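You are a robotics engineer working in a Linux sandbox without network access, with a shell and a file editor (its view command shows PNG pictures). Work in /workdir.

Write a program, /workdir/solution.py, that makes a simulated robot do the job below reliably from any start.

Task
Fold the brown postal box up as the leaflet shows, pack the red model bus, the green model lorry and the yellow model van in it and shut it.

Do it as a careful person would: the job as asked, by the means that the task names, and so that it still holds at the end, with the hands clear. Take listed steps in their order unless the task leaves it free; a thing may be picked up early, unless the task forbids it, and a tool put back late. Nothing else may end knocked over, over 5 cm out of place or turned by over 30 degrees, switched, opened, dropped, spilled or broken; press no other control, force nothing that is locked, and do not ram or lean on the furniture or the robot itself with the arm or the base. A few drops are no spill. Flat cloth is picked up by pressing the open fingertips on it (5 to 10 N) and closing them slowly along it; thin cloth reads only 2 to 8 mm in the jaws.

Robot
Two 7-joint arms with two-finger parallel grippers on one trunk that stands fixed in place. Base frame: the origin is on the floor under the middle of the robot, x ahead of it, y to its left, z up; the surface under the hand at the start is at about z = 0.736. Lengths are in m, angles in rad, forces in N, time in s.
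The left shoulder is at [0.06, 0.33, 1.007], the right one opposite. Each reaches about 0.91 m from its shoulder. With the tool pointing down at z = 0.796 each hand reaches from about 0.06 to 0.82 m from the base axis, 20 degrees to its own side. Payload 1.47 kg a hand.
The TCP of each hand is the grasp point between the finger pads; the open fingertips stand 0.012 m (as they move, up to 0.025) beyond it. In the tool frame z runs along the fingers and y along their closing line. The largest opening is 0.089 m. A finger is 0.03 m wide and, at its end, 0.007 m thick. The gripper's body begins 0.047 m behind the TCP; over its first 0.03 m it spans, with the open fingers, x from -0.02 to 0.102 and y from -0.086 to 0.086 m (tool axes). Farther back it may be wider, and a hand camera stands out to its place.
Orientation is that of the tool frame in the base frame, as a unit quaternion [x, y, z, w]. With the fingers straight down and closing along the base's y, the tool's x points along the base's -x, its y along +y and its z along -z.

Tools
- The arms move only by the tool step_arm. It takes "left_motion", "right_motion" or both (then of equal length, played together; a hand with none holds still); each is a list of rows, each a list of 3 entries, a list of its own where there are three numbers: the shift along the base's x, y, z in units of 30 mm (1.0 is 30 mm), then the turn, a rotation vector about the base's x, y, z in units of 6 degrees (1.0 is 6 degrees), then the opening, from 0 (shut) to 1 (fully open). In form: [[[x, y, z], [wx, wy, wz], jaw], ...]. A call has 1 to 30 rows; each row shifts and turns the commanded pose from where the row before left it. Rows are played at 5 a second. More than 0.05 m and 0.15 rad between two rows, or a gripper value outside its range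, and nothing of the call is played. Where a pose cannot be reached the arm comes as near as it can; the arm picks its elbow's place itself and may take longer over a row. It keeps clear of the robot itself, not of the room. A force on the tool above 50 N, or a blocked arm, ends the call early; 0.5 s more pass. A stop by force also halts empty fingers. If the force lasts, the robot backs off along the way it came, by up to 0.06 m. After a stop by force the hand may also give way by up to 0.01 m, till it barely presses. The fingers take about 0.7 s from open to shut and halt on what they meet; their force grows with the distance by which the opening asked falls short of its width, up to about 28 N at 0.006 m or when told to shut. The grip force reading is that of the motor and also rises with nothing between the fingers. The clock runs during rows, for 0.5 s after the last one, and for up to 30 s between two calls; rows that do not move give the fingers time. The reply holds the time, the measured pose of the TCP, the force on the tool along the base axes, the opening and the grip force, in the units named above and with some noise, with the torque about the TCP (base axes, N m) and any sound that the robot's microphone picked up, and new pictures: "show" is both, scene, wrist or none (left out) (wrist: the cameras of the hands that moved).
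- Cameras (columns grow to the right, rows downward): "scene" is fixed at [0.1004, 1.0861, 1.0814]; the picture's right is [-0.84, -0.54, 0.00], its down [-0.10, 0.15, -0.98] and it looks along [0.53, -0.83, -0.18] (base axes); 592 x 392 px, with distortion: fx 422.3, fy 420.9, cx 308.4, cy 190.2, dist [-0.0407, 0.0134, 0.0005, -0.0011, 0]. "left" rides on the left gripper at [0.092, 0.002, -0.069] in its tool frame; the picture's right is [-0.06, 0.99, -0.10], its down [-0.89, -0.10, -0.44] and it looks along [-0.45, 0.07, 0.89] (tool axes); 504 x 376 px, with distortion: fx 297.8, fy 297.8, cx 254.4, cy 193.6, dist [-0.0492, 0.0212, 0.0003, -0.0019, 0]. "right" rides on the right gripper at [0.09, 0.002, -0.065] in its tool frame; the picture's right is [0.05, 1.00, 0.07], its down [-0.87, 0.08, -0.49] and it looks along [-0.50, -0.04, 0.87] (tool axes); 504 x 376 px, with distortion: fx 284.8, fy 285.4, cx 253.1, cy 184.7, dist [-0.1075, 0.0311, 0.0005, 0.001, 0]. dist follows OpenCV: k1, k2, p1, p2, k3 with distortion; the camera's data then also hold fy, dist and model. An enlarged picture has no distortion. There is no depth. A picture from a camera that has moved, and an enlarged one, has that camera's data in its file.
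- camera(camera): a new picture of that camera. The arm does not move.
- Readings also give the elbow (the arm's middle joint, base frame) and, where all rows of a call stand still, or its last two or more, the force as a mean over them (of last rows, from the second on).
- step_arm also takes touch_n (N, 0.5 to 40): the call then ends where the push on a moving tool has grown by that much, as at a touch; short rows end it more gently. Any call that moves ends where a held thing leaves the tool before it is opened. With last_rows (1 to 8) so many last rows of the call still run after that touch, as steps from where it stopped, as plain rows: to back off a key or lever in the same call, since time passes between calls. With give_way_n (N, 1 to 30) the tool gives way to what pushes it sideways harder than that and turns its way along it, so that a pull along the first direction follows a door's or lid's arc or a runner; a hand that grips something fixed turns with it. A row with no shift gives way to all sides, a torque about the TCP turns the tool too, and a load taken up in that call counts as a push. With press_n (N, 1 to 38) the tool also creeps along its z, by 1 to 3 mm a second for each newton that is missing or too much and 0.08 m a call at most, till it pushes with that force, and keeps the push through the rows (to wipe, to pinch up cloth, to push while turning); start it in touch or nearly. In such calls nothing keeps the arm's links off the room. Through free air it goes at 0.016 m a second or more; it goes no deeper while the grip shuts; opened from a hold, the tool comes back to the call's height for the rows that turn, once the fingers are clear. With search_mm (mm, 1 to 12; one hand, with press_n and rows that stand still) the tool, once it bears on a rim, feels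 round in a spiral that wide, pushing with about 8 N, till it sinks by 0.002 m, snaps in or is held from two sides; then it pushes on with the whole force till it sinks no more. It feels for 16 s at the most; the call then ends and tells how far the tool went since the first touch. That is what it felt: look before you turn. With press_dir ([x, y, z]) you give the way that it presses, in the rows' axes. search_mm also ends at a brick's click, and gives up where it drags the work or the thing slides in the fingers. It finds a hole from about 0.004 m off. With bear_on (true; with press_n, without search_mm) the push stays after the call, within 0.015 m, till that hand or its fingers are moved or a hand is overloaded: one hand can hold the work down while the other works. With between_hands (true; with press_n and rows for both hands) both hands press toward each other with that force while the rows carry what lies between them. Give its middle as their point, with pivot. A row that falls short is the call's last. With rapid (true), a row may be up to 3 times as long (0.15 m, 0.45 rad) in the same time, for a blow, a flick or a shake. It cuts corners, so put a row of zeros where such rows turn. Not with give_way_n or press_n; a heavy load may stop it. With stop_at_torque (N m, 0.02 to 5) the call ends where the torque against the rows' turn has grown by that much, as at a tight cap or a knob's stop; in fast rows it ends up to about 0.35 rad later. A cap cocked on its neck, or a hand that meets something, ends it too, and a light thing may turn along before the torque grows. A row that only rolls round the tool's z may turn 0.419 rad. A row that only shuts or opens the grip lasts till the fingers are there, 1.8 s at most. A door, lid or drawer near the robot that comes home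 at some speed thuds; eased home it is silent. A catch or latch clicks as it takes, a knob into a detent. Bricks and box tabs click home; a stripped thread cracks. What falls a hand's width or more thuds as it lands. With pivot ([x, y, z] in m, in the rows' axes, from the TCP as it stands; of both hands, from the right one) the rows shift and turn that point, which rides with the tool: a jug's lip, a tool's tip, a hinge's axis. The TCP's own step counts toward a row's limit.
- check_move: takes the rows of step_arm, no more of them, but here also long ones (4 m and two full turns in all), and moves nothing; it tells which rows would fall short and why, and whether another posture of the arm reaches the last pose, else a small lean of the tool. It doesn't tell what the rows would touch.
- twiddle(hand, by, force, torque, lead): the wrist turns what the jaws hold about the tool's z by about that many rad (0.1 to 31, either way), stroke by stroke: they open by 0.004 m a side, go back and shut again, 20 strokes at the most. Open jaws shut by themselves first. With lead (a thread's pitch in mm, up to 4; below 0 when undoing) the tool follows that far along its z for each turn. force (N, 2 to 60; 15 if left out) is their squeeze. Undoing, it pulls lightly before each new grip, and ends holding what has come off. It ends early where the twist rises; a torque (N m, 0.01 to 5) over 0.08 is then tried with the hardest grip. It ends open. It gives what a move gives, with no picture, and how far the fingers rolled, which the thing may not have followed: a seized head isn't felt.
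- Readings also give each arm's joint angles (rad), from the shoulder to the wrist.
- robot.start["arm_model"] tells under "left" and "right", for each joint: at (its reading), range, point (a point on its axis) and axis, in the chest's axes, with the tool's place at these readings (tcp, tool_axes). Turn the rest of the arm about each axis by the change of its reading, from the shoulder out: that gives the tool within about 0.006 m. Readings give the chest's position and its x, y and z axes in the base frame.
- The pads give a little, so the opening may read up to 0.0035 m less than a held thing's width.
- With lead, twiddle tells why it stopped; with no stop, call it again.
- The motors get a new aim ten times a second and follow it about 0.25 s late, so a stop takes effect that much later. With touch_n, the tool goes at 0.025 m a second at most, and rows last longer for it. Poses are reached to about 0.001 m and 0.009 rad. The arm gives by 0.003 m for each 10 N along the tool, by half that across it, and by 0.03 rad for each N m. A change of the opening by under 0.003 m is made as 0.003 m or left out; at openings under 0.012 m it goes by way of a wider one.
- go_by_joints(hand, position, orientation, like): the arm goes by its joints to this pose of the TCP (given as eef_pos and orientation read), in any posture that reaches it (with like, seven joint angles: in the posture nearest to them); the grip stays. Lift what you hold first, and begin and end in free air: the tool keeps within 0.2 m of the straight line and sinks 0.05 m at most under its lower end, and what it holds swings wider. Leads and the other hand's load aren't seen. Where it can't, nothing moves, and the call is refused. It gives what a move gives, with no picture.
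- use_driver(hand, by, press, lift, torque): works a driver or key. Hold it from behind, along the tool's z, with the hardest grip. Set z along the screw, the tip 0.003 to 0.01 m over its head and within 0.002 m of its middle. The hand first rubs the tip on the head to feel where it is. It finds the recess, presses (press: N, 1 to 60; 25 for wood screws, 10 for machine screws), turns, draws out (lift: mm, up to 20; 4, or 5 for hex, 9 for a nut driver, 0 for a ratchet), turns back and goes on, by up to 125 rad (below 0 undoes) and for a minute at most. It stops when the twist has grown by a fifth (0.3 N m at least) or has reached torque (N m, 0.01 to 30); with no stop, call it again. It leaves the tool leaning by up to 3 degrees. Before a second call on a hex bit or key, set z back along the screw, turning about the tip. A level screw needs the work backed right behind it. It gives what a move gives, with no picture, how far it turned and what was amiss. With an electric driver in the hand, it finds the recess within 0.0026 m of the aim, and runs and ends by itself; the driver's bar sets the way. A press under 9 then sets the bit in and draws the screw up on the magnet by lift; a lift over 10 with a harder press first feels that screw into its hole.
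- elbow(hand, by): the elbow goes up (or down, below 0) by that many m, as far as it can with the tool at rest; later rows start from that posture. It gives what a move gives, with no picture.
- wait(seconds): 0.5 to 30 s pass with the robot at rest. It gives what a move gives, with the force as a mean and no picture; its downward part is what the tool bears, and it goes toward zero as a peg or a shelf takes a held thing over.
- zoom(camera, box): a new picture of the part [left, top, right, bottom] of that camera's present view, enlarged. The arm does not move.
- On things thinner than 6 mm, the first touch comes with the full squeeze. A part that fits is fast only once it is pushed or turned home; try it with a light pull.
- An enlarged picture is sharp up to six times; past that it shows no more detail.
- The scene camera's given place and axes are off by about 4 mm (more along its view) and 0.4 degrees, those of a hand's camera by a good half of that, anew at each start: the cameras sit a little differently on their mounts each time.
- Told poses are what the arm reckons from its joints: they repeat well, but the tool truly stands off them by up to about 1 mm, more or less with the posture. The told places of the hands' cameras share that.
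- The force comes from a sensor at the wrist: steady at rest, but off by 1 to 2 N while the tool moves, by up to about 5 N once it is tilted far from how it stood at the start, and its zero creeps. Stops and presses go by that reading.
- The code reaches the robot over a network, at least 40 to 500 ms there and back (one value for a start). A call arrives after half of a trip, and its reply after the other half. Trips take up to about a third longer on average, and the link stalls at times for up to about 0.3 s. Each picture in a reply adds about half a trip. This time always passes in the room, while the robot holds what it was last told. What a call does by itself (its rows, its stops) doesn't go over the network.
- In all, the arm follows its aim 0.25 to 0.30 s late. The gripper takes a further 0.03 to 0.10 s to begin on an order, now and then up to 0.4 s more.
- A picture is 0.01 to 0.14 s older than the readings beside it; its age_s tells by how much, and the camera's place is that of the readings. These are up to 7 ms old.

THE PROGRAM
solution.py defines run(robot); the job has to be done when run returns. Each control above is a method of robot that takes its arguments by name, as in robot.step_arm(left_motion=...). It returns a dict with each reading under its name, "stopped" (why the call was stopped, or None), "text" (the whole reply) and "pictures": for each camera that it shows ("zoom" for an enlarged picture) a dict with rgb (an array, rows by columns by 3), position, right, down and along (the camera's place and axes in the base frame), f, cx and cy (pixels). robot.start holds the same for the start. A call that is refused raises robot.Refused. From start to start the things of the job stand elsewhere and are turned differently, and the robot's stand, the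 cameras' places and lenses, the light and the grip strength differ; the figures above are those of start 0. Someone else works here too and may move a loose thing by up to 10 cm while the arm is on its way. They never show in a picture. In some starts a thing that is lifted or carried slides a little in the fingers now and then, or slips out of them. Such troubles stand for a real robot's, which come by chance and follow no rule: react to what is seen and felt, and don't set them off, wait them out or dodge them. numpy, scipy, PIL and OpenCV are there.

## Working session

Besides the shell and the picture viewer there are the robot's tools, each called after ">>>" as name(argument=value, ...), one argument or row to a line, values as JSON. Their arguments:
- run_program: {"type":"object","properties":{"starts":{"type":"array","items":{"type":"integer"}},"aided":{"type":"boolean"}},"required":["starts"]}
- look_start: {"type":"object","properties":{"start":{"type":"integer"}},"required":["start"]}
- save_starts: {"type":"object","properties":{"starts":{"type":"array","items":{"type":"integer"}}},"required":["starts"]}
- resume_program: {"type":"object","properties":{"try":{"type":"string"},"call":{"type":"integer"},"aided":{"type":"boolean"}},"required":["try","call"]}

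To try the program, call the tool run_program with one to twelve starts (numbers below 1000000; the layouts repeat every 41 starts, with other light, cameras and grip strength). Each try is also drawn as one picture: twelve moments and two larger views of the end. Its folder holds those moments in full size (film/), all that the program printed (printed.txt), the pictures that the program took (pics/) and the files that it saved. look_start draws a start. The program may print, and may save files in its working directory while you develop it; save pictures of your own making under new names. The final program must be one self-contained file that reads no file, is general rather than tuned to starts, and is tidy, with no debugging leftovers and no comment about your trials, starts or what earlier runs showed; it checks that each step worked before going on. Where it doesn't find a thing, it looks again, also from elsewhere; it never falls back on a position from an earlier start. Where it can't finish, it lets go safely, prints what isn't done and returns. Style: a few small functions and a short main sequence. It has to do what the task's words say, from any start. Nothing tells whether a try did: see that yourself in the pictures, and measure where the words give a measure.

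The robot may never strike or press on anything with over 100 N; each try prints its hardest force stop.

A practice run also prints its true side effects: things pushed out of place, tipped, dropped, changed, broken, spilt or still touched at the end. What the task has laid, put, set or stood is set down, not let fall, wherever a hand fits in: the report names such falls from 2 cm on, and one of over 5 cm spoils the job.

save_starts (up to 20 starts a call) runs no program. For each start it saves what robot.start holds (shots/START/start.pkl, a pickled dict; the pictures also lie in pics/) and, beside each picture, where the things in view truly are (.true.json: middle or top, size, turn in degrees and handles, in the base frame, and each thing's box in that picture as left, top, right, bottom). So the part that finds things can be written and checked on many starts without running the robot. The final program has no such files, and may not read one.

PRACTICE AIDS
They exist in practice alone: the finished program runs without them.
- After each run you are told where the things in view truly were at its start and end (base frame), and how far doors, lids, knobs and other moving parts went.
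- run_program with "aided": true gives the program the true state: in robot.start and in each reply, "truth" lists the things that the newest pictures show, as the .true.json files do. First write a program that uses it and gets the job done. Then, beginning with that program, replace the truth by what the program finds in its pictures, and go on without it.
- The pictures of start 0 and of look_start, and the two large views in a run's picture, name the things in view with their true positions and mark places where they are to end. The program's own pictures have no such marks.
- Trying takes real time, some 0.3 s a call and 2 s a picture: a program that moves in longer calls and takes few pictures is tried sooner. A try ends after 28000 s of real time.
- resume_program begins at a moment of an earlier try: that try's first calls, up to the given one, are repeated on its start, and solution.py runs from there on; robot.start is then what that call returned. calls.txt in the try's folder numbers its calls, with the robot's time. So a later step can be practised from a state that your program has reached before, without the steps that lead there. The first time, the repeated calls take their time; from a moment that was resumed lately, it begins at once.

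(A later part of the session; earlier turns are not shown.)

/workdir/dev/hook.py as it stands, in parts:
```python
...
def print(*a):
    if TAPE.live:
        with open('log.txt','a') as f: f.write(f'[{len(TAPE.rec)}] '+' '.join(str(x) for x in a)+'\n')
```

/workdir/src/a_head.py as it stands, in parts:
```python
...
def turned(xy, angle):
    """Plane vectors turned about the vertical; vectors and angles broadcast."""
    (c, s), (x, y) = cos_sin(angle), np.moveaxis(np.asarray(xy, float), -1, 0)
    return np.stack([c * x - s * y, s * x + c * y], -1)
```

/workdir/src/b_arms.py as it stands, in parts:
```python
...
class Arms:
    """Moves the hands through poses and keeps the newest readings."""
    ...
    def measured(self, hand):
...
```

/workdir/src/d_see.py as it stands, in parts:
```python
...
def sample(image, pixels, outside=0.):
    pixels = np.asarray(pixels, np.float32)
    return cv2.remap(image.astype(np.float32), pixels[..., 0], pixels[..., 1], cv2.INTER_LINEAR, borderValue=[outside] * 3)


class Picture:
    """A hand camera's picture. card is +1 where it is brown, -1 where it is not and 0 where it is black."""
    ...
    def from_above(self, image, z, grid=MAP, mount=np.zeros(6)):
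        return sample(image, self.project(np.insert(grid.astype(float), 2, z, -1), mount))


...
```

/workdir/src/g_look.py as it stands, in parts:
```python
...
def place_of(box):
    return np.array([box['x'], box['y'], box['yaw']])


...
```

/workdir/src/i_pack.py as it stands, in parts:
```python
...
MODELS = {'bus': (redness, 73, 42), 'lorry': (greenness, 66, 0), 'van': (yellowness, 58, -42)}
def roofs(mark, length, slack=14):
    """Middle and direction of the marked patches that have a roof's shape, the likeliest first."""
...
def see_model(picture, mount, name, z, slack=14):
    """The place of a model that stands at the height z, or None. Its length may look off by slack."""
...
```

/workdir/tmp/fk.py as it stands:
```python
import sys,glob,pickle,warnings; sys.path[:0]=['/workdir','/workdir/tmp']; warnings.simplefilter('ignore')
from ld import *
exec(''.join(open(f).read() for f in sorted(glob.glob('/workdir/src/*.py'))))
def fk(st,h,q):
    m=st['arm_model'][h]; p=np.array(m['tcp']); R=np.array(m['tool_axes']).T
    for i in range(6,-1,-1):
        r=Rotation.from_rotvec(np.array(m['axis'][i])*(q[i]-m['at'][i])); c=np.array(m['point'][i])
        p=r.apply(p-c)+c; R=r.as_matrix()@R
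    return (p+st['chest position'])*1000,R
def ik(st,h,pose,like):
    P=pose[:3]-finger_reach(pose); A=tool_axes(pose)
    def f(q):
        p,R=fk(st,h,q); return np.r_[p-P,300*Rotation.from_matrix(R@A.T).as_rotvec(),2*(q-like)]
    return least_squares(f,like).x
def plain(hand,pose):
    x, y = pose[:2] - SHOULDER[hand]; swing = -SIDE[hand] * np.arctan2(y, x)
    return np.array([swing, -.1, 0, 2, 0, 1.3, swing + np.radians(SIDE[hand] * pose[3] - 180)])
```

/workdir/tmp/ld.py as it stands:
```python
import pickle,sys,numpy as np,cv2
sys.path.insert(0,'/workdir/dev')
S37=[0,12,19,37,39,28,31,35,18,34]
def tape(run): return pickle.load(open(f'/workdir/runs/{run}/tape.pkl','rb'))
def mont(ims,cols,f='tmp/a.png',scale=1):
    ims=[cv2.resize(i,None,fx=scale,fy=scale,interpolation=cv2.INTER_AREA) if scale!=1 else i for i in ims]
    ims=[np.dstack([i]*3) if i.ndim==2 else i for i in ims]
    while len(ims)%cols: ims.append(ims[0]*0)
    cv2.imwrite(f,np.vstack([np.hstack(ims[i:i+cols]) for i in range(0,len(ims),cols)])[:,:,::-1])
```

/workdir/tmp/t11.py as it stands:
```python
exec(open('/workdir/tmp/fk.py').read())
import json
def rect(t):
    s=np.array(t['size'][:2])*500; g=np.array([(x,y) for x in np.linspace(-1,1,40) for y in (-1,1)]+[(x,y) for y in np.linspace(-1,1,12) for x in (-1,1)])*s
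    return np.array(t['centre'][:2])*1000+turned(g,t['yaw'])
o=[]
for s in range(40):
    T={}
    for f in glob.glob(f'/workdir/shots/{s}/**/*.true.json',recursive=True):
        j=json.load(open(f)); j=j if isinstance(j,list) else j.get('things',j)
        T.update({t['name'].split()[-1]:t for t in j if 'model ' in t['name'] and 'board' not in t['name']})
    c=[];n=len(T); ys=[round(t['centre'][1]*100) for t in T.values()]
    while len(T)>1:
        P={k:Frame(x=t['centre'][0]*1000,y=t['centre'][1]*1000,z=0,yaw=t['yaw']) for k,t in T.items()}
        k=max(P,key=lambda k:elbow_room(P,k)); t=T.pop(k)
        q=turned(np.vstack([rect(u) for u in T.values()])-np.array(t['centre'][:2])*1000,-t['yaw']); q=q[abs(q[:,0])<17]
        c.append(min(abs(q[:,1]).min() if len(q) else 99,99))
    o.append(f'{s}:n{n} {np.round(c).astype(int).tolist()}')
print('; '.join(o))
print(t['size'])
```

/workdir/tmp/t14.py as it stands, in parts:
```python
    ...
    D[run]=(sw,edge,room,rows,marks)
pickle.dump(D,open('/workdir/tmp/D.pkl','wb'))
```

```bash
cd /workdir && python3 tmp/t11.py; cat > tmp/t16.py <<'E'
exec(open('/workdir/tmp/fk.py').read())
D=pickle.load(open('/workdir/tmp/D.pkl','rb'))
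L={}
for run in D:
    s=int(run.split('start')[1])%41
    if s in L: continue
    st,rec=tape(run); T={}
    for r in [st]+[r for _,_,r in rec[:20]]:
        for t in r.get('truth') or []:
            if 'model ' in t['name']: T[t['name'].split()[-1]]=t
    L[s]=(T,D[run][1])
pickle.dump(L,open('/workdir/tmp/L.pkl','wb'))
ims=[];dx=[]
for s in sorted(L):
    T,edge=L[s]; im=np.full((220,220,3),255,np.uint8); c=np.array(T['board']['centre'][:2])*1000
    for k,t in sorted(T.items(),key=lambda a:a[0]!='board'):
        q=np.array(t['centre'][:2])*1000-c+turned(np.array([(1,1),(1,-1),(-1,-1),(-1,1)])*np.array(t['size'][:2])*500,t['yaw'])
        cv2.fillPoly(im,[(110-q[:,::-1]).round().astype(np.int32)],dict(board=(200,200,200),bus=(220,0,0),van=(220,200,0),lorry=(0,150,0))[k])
        if k!='board': dx.append(t['centre'][0]*1000-edge[0]-edge[1]*t['centre'][1]*1000)
    cv2.putText(im,f'{s} {c.round()}',(2,14),0,.5,(0,0,0)); ims.append(im)
mont(ims,8); print(np.percentile(dx,[0,5,50,95,100]))
E
python3 tmp/t16.py
```

```text
0:n3 [41, 34]; 1:n3 [57, 99]; 2:n3 [33, 32]; 3:n3 [61, 38]; 4:n3 [99, 48]; 5:n2 [99]; 6:n3 [43, 42]; 7:n3 [40, 99]; 8:n3 [99, 99]; 9:n3 [99, 45]; 10:n3 [50, 42]; 11:n3 [32, 99]; 12:n3 [99, 99]; 13:n3 [99, 47]; 14:n3 [48, 52]; 15:n3 [80, 37]; 16:n3 [48, 32]; 17:n3 [43, 37]; 18:n3 [52, 99]; 19:n3 [94, 33]; 20:n3 [46, 42]; 21:n3 [99, 40]; 22:n3 [34, 35]; 23:n3 [69, 99]; 24:n3 [99, 42]; 25:n3 [99, 99]; 26:n3 [99, 35]; 27:n3 [58, 99]; 28:n3 [49, 99]; 29:n3 [58, 40]; 30:n3 [41, 38]; 31:n3 [99, 31]; 32:n3 [99, 29]; 33:n3 [44, 46]; 34:n3 [61, 99]; 35:n3 [99, 45]; 36:n3 [48, 99]; 37:n3 [99, 49]; 38:n3 [41, 42]; 39:n3 [99, 99]
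[0.065, 0.024, 0.02]
[ 53.59   85.824 189.71  277.778 316.725]
```

View /workdir/tmp/a.png

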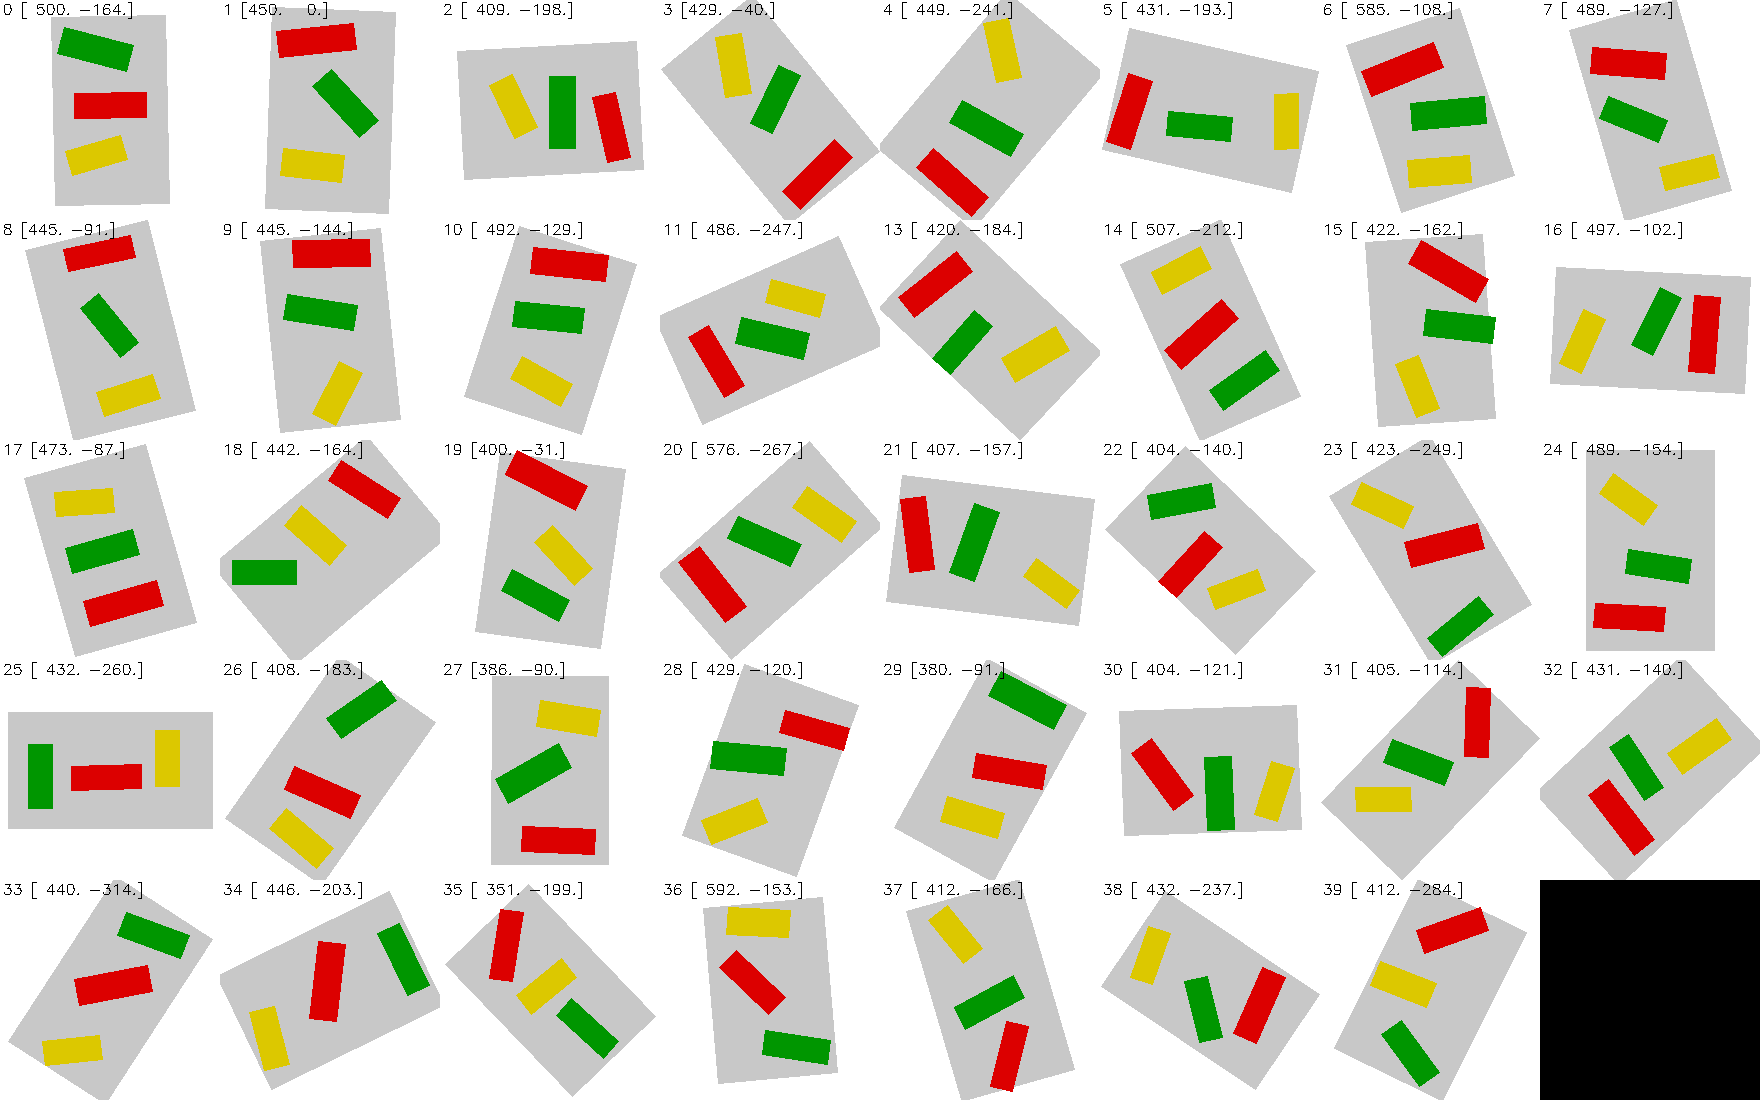

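```bash
cd /workdir && cat > tmp/t17.py <<'E'
exec(open('/workdir/tmp/fk.py').read())
# every pick: where the hand stopped in the true frame of the nearest model
for d in sorted(sum([glob.glob(f'/workdir/runs/{r}*') for r in sys.argv[1:]],[])):
    run=d.split('/')[-1]; st,rec=tape(run); T={}; o=[]
    z=pickle.load(open(d+'/marks.pkl','rb'))[0][0][1]['z']
    class R: start=st
    A=Arms(R); f0=0
    for i,(n,k,r) in enumerate(rec):
        if n=='step_arm' and r['where'].endswith('pick') and 'touch_n' in k:
            A.last=r; p=A.measured('right')
            name=min(T,key=lambda m:np.linalg.norm(np.array(T[m]['centre'][:2])*1000-p[:2])); t=T[name]
            e=turned(p[:2]-np.array(t['centre'][:2])*1000,-t['yaw']); F=np.array(r['right_ft_force'])-f0
            o.append(f"{name[0]}[{i+1}] {e[0]:.0f},{e[1]:.1f} a{(p[3]-t['yaw']+90)%180-90:.0f} z{p[2]-z:.0f}"+(f" w{t['size'][1]*1000:.0f} F{turned(F[:2],-t['yaw']).round()},{F[2]:.0f} !!" if p[2]-z>15 else ''))
        if n=='step_arm': f0=np.array(r['right_ft_force'])
        for t in r.get('truth') or []:
            if 'model ' in t['name'] and 'board' not in t['name']: T[t['name'].split()[-1]]=t
    print(run[9:],' | '.join(o))
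E
python3 tmp/t17.py 049 047
```

```text
11 l[328] -1,0.3 a-0 z9 | b[345] -3,1.2 a-0 z9 | v[362] 0,-0.3 a-0 z9
13 v[346] 2,-0.2 a-0 z9 | l[362] 1,0.9 a1 z9 | b[379] -1,0.8 a1 z9
16 v[280] -4,0.0 a0 z10 | l[296] -3,-0.1 a1 z9 | b[320] 1,0.7 a-0 z9
21 v[289] 29,-14.8 a-2 z32 w23 F[ 0. -0.],1 !! | b[303] -4,0.9 a1 z8 | l[315] 1,2.7 a0 z9 | b[330] -3,1.3 a0 z8 | v[346] 2,-0.3 a0 z9 | v[358] -6,1.5 a-0 z9
22 v[310] -4,-0.6 a-0 z10 | b[325] -1,-0.2 a-1 z10 | l[341] -1,0.7 a0 z10
23 l[278] 1,0.5 a0 z9 | v[296] -3,-0.1 a0 z9 | b[314] -1,-0.8 a0 z9
24 v[274] 2,-1.2 a0 z9 | b[291] 1,0.1 a-0 z9 | l[307] -0,2.1 a0 z9
25 b[264] -1,1.1 a-2 z8 | l[280] 2,-0.9 a0 z8 | v[298] 3,-0.3 a-0 z9 | b[311] -6,1.1 a-1 z-1 | v[328] 2,-0.7 a1 z8
26 l[293] -0,-0.1 a0 z9 | v[310] -5,1.8 a-2 z9 | b[326] 0,0.8 a-0 z9
27 b[282] -2,-1.2 a1 z9 | l[297] -0,-0.4 a-0 z9 | v[312] 3,1.6 a1 z9Traceback (most recent call last):
  File "/workdir/tmp/t17.py", line 5, in <module>
    z=pickle.load(open(d+'/marks.pkl','rb'))[0][0][1]['z']
      ~~~~~~~~~~~~~~~~~~~~~~~~~~~~~~~~~~~~~~~~~^^^
IndexError: list index out of range
```

```bash
cd /workdir && python3 tmp/t17.py 049
```

```text
1 v[299] 2,0.1 a0 z9 | l[314] -0,-0.6 a-1 z9 | b[332] 0,-0.9 a-0 z9
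22 l[314] -1,0.8 a0 z10 | v[333] -5,-0.1 a-0 z10 | b[349] -3,-0.5 a-0 z10
29 l[309] -1,0.9 a0 z9 | b[324] 1,-1.9 a1 z9 | v[339] -3,0.9 a-0 z10 | v[359] 5,-0.4 a0 z9
3 b[310] -4,-0.2 a-0 z9 | v[326] 0,0.4 a2 z9 | l[342] 0,-0.5 a-0 z9
31 b[329] 5,0.9 a0 z8 | v[345] -4,0.2 a-1 z8 | l[360] -1,0.5 a-1 z8
32 v[298] -7,-0.3 a0 z9 | l[313] -1,-1.1 a-0 z21 w23 F[-0.  0.],1 !! | b[325] 1,-1.5 a-1 z22 w26 F[-0.  0.],1 !! | l[339] -0,-1.2 a-0 z21 w23 F[0. 0.],0 !! | b[354] 3,-1.0 a-0 z22 w26 F[0. 0.],1 !! | l[368] -0,0.1 a1 z21 w23 F[-0. -0.],2 !! | b[385] 1,-3.6 a0 z22 w26 F[0. 0.],0 !! | l[399] -0,0.9 a1 z21 w23 F[-0. -0.],2 !! | b[414] 3,-1.5 a-0 z22 w26 F[-0.  0.],0 !! | l[428] 0,-1.7 a1 z9 | b[447] 1,-1.6 a0 z9 | b[470] 11,0.5 a0 z25 w26 F[-0. -0.],0 !!
33 v[279] 3,0.3 a-0 z8 | b[297] -3,-0.4 a0 z8 | l[315] 1,0.0 a-0 z8
34 l[325] 0,0.0 a-0 z10 | b[340] 1,-1.3 a-1 z10 | b[368] -3,1.1 a0 z16 w27 F[-0.  0.],1 !! | v[384] -3,13.1 a1 z33 w26 F[ 0. -0.],1 !! | v[398] 0,1.6 a4 z10
36 b[330] 1,-1.2 a0 z8 | l[356] -0,1.7 a1 z8
37 v[295] -1,0.1 a0 z10 | b[311] -2,1.0 a0 z10 | l[327] -3,0.1 a0 z9
38 v[290] -3,0.3 a-0 z9 | b[305] 5,-0.0 a-0 z8 | b[330] -5,1.0 a0 z3 | l[348] 0,-0.3 a-0 z8
39 b[333] 1,0.4 a1 z8 | l[349] 1,0.7 a-1 z9 | v[365] 2,-0.1 a-0 z9
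```

```bash
cd /workdir && cat tmp/t13.py; python3 - <<'E'
exec(open('/workdir/tmp/fk.py').read())
st,rec=tape('049_start34')
ims=[]
for i in range(372,400):
    n,k,r=rec[i]
    if n=='camera' and 'look' not in r['where']:
        p=Picture('right',r['pictures']['right']); ims.append(np.asarray(r['pictures']['right']['rgb']))
        print(i+1,r['where'],[ (np.array(t['centre'])*1000,t['yaw']) for t in r['truth'] if 'van' in t['name']],see_model(p,np.zeros(6),'van',745))
mont(ims,3)
E
```

```text
exec(open('/workdir/tmp/fk.py').read())
from collections import Counter
C=Counter()
for d in sorted(sum([glob.glob(f'/workdir/runs/{a}_start*') for a in sys.argv[1:]],[])):
    st,rec=tape(d.split('/')[-1]); z0=[t for t in st['truth'] if t['name']=='brown postal box'][0]['centre'][2]*1000-1.5
    for i,(n,k,r) in enumerate(rec):
        if n!='camera' or not('find_m' in r['where'] or '048' in d and rec[i-1][2]['right_width']>.08): continue
        p=Picture('right',r['pictures']['right']); T={t['name'].split()[-1]:np.array(t.get('centre',[0,0,0]))*1000 for t in r['truth']}
        for n,sl in product(MODELS,(14,55)):
            s=see_model(p,np.zeros(6),n,z0+9,sl); e=np.linalg.norm(place_of(s)[:2]-T.get(n,np.zeros(3))[:2]) if s else None
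            C[n,sl,None if e is None else e<20]+=1
            if s and e>20: print(d[-11:],i+1,n,sl,round(e),place_of(s).round())
            elif n in T and T[n][2]-z0>30 and sl==55: print('end',n,e and round(e),end='; ')
print(C)
379 pack>find_models [(array([ 397., -143.,  755.]), -166.0)] {'x': np.float64(404.787142944336), 'y': np.float64(-160.02384033203123), 'z': 745, 'yaw': 16.69924545288086}
382 pack>attempt>pick [(array([ 397., -143.,  755.]), -166.0)] None
390 pack>find_models [(array([ 397., -143.,  755.]), -166.0)] {'x': np.float64(393.57598876953125), 'y': np.float64(-149.58563232421875), 'z': 745, 'yaw': 17.592424392700195}
396 pack>attempt>pick [(array([ 397., -143.,  755.]), -166.0)] None
```

View /workdir/tmp/a.png

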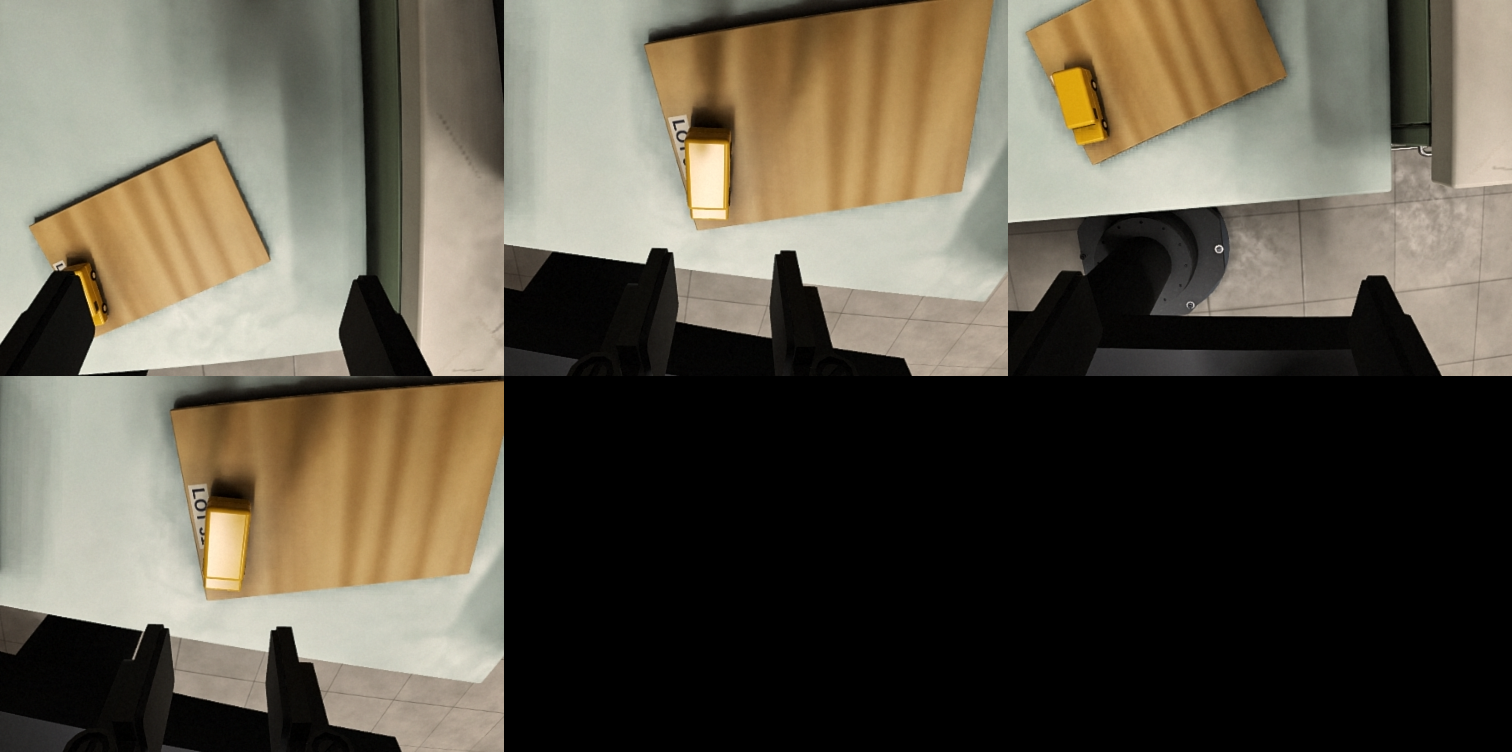

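```bash
cd /workdir && cp -r src src_049 && cat tmp/ed.py && cat > tmp/t13.py <<'E'
exec(open('/workdir/tmp/fk.py').read())
from collections import Counter
from multiprocessing import Pool
def one(d):
    C=Counter(); o=[]
    st,rec=tape(d.split('/')[-1]); z0=[t for t in st['truth'] if t['name']=='brown postal box'][0]['centre'][2]*1000-1.5
    for i,(n,k,r) in enumerate(rec):
        if n!='camera' or not('find_m' in r['where'] or 'pick' in r['where'] or '048' in d and rec[i-1][2]['right_width']>.08): continue
        p=Picture('right',r['pictures']['right']); T={t['name'].split()[-1]:t for t in r['truth']}
        pk='pick' in r['where']; c=lambda n:np.array(T[n]['centre'])*1000 if n in T else np.zeros(3)
        names=[min(MODELS,key=lambda n:np.linalg.norm(c(n)[:2]-np.array(rec[i-1][2]['right_eef_pos'][:2])*1000))] if pk else MODELS
        for n,sl in product(names,(14,) if pk else (14,55)):
            s=see_model(p,np.zeros(6),n,z0+9,sl); e=abs(turned(place_of(s)[:2]-c(n)[:2],-T.get(n,{'yaw':0})['yaw'])) if s else None
            ok=None if e is None else bool((e<((10,4) if pk else (20,20))).all())
            C[n,'pick' if pk else sl,ok]+=1
            if ok is False or pk and not s: o.append(f"{d[-11:]} {i+1} {n} {'pick' if pk else sl} {e if e is None else e.round()}")
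    return C,o
R=Pool(8).map(one,sorted(sum([glob.glob(f'/workdir/runs/{a}_start*') for a in sys.argv[1:]],[])))
print('; '.join(sum([r[1] for r in R],[]))); print(sorted(sum([r[0] for r in R],Counter()).items(),key=str))
E
nproc; time python3 tmp/t13.py 046 047 048 049
```

```text
def sub(p,a,b):
    p=f'/workdir/src/{p}.py' if '/' not in p else p
    s=open(p).read(); assert s.count(a)==1,(p,a,s.count(a)); open(p,'w').write(s.replace(a,b))
def cut(p,a,b,new):
    p=f'/workdir/src/{p}.py' if '/' not in p else p
    s=open(p).read(); i=s.index(a); j=s.index(b,i) if b else len(s); open(p,'w').write(s[:i]+new+s[j:])
2
046_start11 318 bus pick [4. 4.]; 046_start11 334 lorry 55 [23.  1.]; 046_start11 345 lorry 55 [24.  1.]; 046_start11 367 lorry 55 [23.  1.]; 046_start11 389 lorry 55 [23.  1.]; 046_start11 400 lorry 55 [23.  1.]; 046_start11 408 lorry 55 [23.  1.]; 046_start15 291 van pick None; 046_start20 264 lorry 55 [22.  0.]; 047_start11 321 lorry 55 [22.  1.]; 047_start25 278 lorry pick None; 047_start30 269 lorry 55 [23.  7.]; 047_start30 272 van pick None; 047_start30 302 lorry pick None; 048_start14 226 lorry 55 [ 7. 20.]; /049_start3 324 van pick None; 049_start31 340 bus 14 [ 30. 135.]; 049_start31 340 bus 55 [ 30. 135.]; 049_start32 468 bus pick [13.  3.]; 049_start34 382 van pick None; 049_start34 396 van pick None; 049_start36 372 bus 14 [128. 368.]; 049_start36 372 bus 55 [128. 368.]; 049_start38 288 van pick None
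[(('bus', 'pick', False), 2), (('bus', 'pick', True), 53), (('bus', 14, False), 2), (('bus', 14, None), 100), (('bus', 14, True), 167), (('bus', 55, False), 2), (('bus', 55, None), 95), (('bus', 55, True), 172), (('lorry', 'pick', None), 2), (('lorry', 'pick', True), 36), (('lorry', 14, None), 129), (('lorry', 14, True), 140), (('lorry', 55, False), 10), (('lorry', 55, None), 116), (('lorry', 55, True), 143), (('van', 'pick', None), 6), (('van', 'pick', True), 32), (('van', 14, None), 151), (('van', 14, True), 118), (('van', 55, None), 143), (('van', 55, True), 126)]
real	0m42.238s
user	1m13.375s
sys	0m9.488s
```

```bash
cd /workdir && python3 - <<'E'
exec(open('/workdir/tmp/fk.py').read())
ims=[]
for run,c in (('046_start15',291),('047_start25',278),('047_start30',272),('047_start30',302),('049_start3',324),('049_start38',288),('049_start31',340),('049_start36',372),('049_start32',468)):
    st,rec=tape(run); im=np.array(rec[c-1][2]['pictures']['right']['rgb']); cv2.putText(im,f'{run} {c}',(5,20),0,.6,(255,0,255),2); ims.append(im)
mont(ims,3)
E
```

```text
(no output)
```

View /workdir/tmp/a.png

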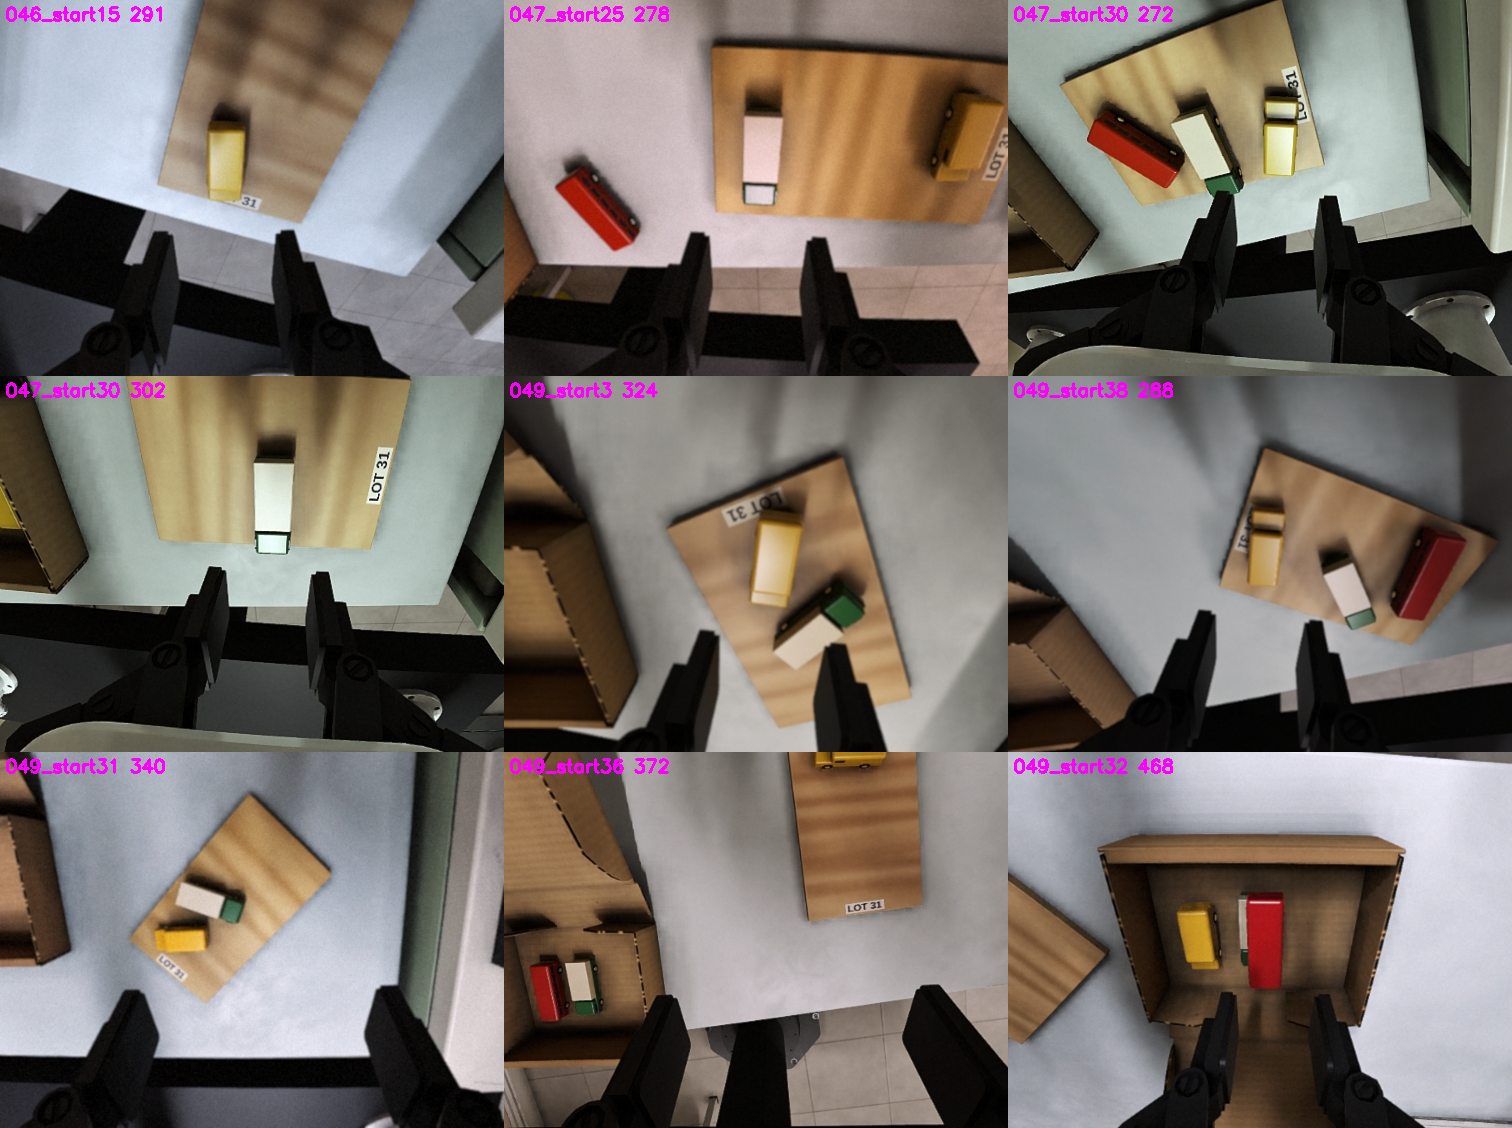

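```bash
cd /workdir && cat > tmp/t18.py <<'E'
exec(open('/workdir/tmp/fk.py').read())
from multiprocessing import Pool
def one(d):
    o=[]
    st,rec=tape(d.split('/')[-1]); z0=[t for t in st['truth'] if t['name']=='brown postal box'][0]['centre'][2]*1000-1.5
    for i,(n,k,r) in enumerate(rec):
        if n!='camera' or k['camera']!='right' or not('pack' in r['where'] or '048' in d and i>200): continue
        p=Picture('right',r['pictures']['right']); T={t['name'].split()[-1]:np.array(t.get('centre',[0,0,0]))*1000 for t in r['truth']}
        corner=p.eye[:2]-230; rgb=p.from_above(p.rgb,z0+31,corner+np.stack(np.meshgrid(range(460),range(460)),-1))
        unseen=ndimage.binary_dilation(rgb.max(2)==0,iterations=4)
        for name,(col,L,_) in MODELS.items():
            m=col(rgb)
            for mid,yaw in roofs(np.where(unseen,1,m),L,14 if name!='lorry' else 55):
                v=sample(m,mid+turned(np.stack(np.meshgrid(range(-25,26),range(-9,10)),-1),yaw))
                o.append((name,bool(np.linalg.norm(corner+mid-T.get(name,np.zeros(3))[:2])<30),np.percentile(v,90),d[-11:],i+1))
    return o
R=sum(Pool(2).map(one,sorted(sum([glob.glob(f'/workdir/runs/{a}_start*') for a in sys.argv[1:]],[]))),[])
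for name,ok in product(MODELS,(True,False)):
    v=sorted((round(float(r[2]),2),r[3],r[4]) for r in R if r[:2]==(name,ok))
    if v: print(name,ok,len(v),np.percentile([x[0] for x in v],[0,1,5,50,95,100]).round(2),v[:3] if ok else v[-4:])
E
python3 tmp/t18.py 045 046 047 048 049
```

```text
bus True 1320 [0.01 0.06 0.1  0.14 0.18 0.19] [(0.01, '048_start24', 204), (0.02, '049_start31', 327), (0.03, '047_start21', 301)]
bus False 10 [-0.05 -0.05 -0.05 -0.04  0.11  0.11] [(-0.02, '047_start24', 289), (0.11, '/045_start3', 360), (0.11, '/045_start3', 360), (0.11, '/045_start3', 360)]
lorry True 1084 [0.24 0.34 0.39 0.57 0.71 0.8 ] [(0.24, '049_start32', 346), (0.27, '/046_start2', 297), (0.27, '/046_start2', 297)]
lorry False 13 [-0.2  -0.2  -0.2   0.5   0.75  0.75] [(0.75, '049_start29', 357), (0.75, '049_start29', 357), (0.75, '049_start29', 357), (0.75, '049_start29', 357)]
van True 1375 [0.   0.04 0.08 0.16 0.26 0.34] [(-0.0, '049_start33', 288), (-0.0, '049_start33', 306), (0.0, '049_start33', 308)]
van False 17 [-0.32 -0.32 -0.32 -0.3   0.17  0.17] [(-0.04, '047_start13', 377), (0.17, '048_start24', 207), (0.17, '048_start24', 207), (0.17, '048_start24', 207)]
```

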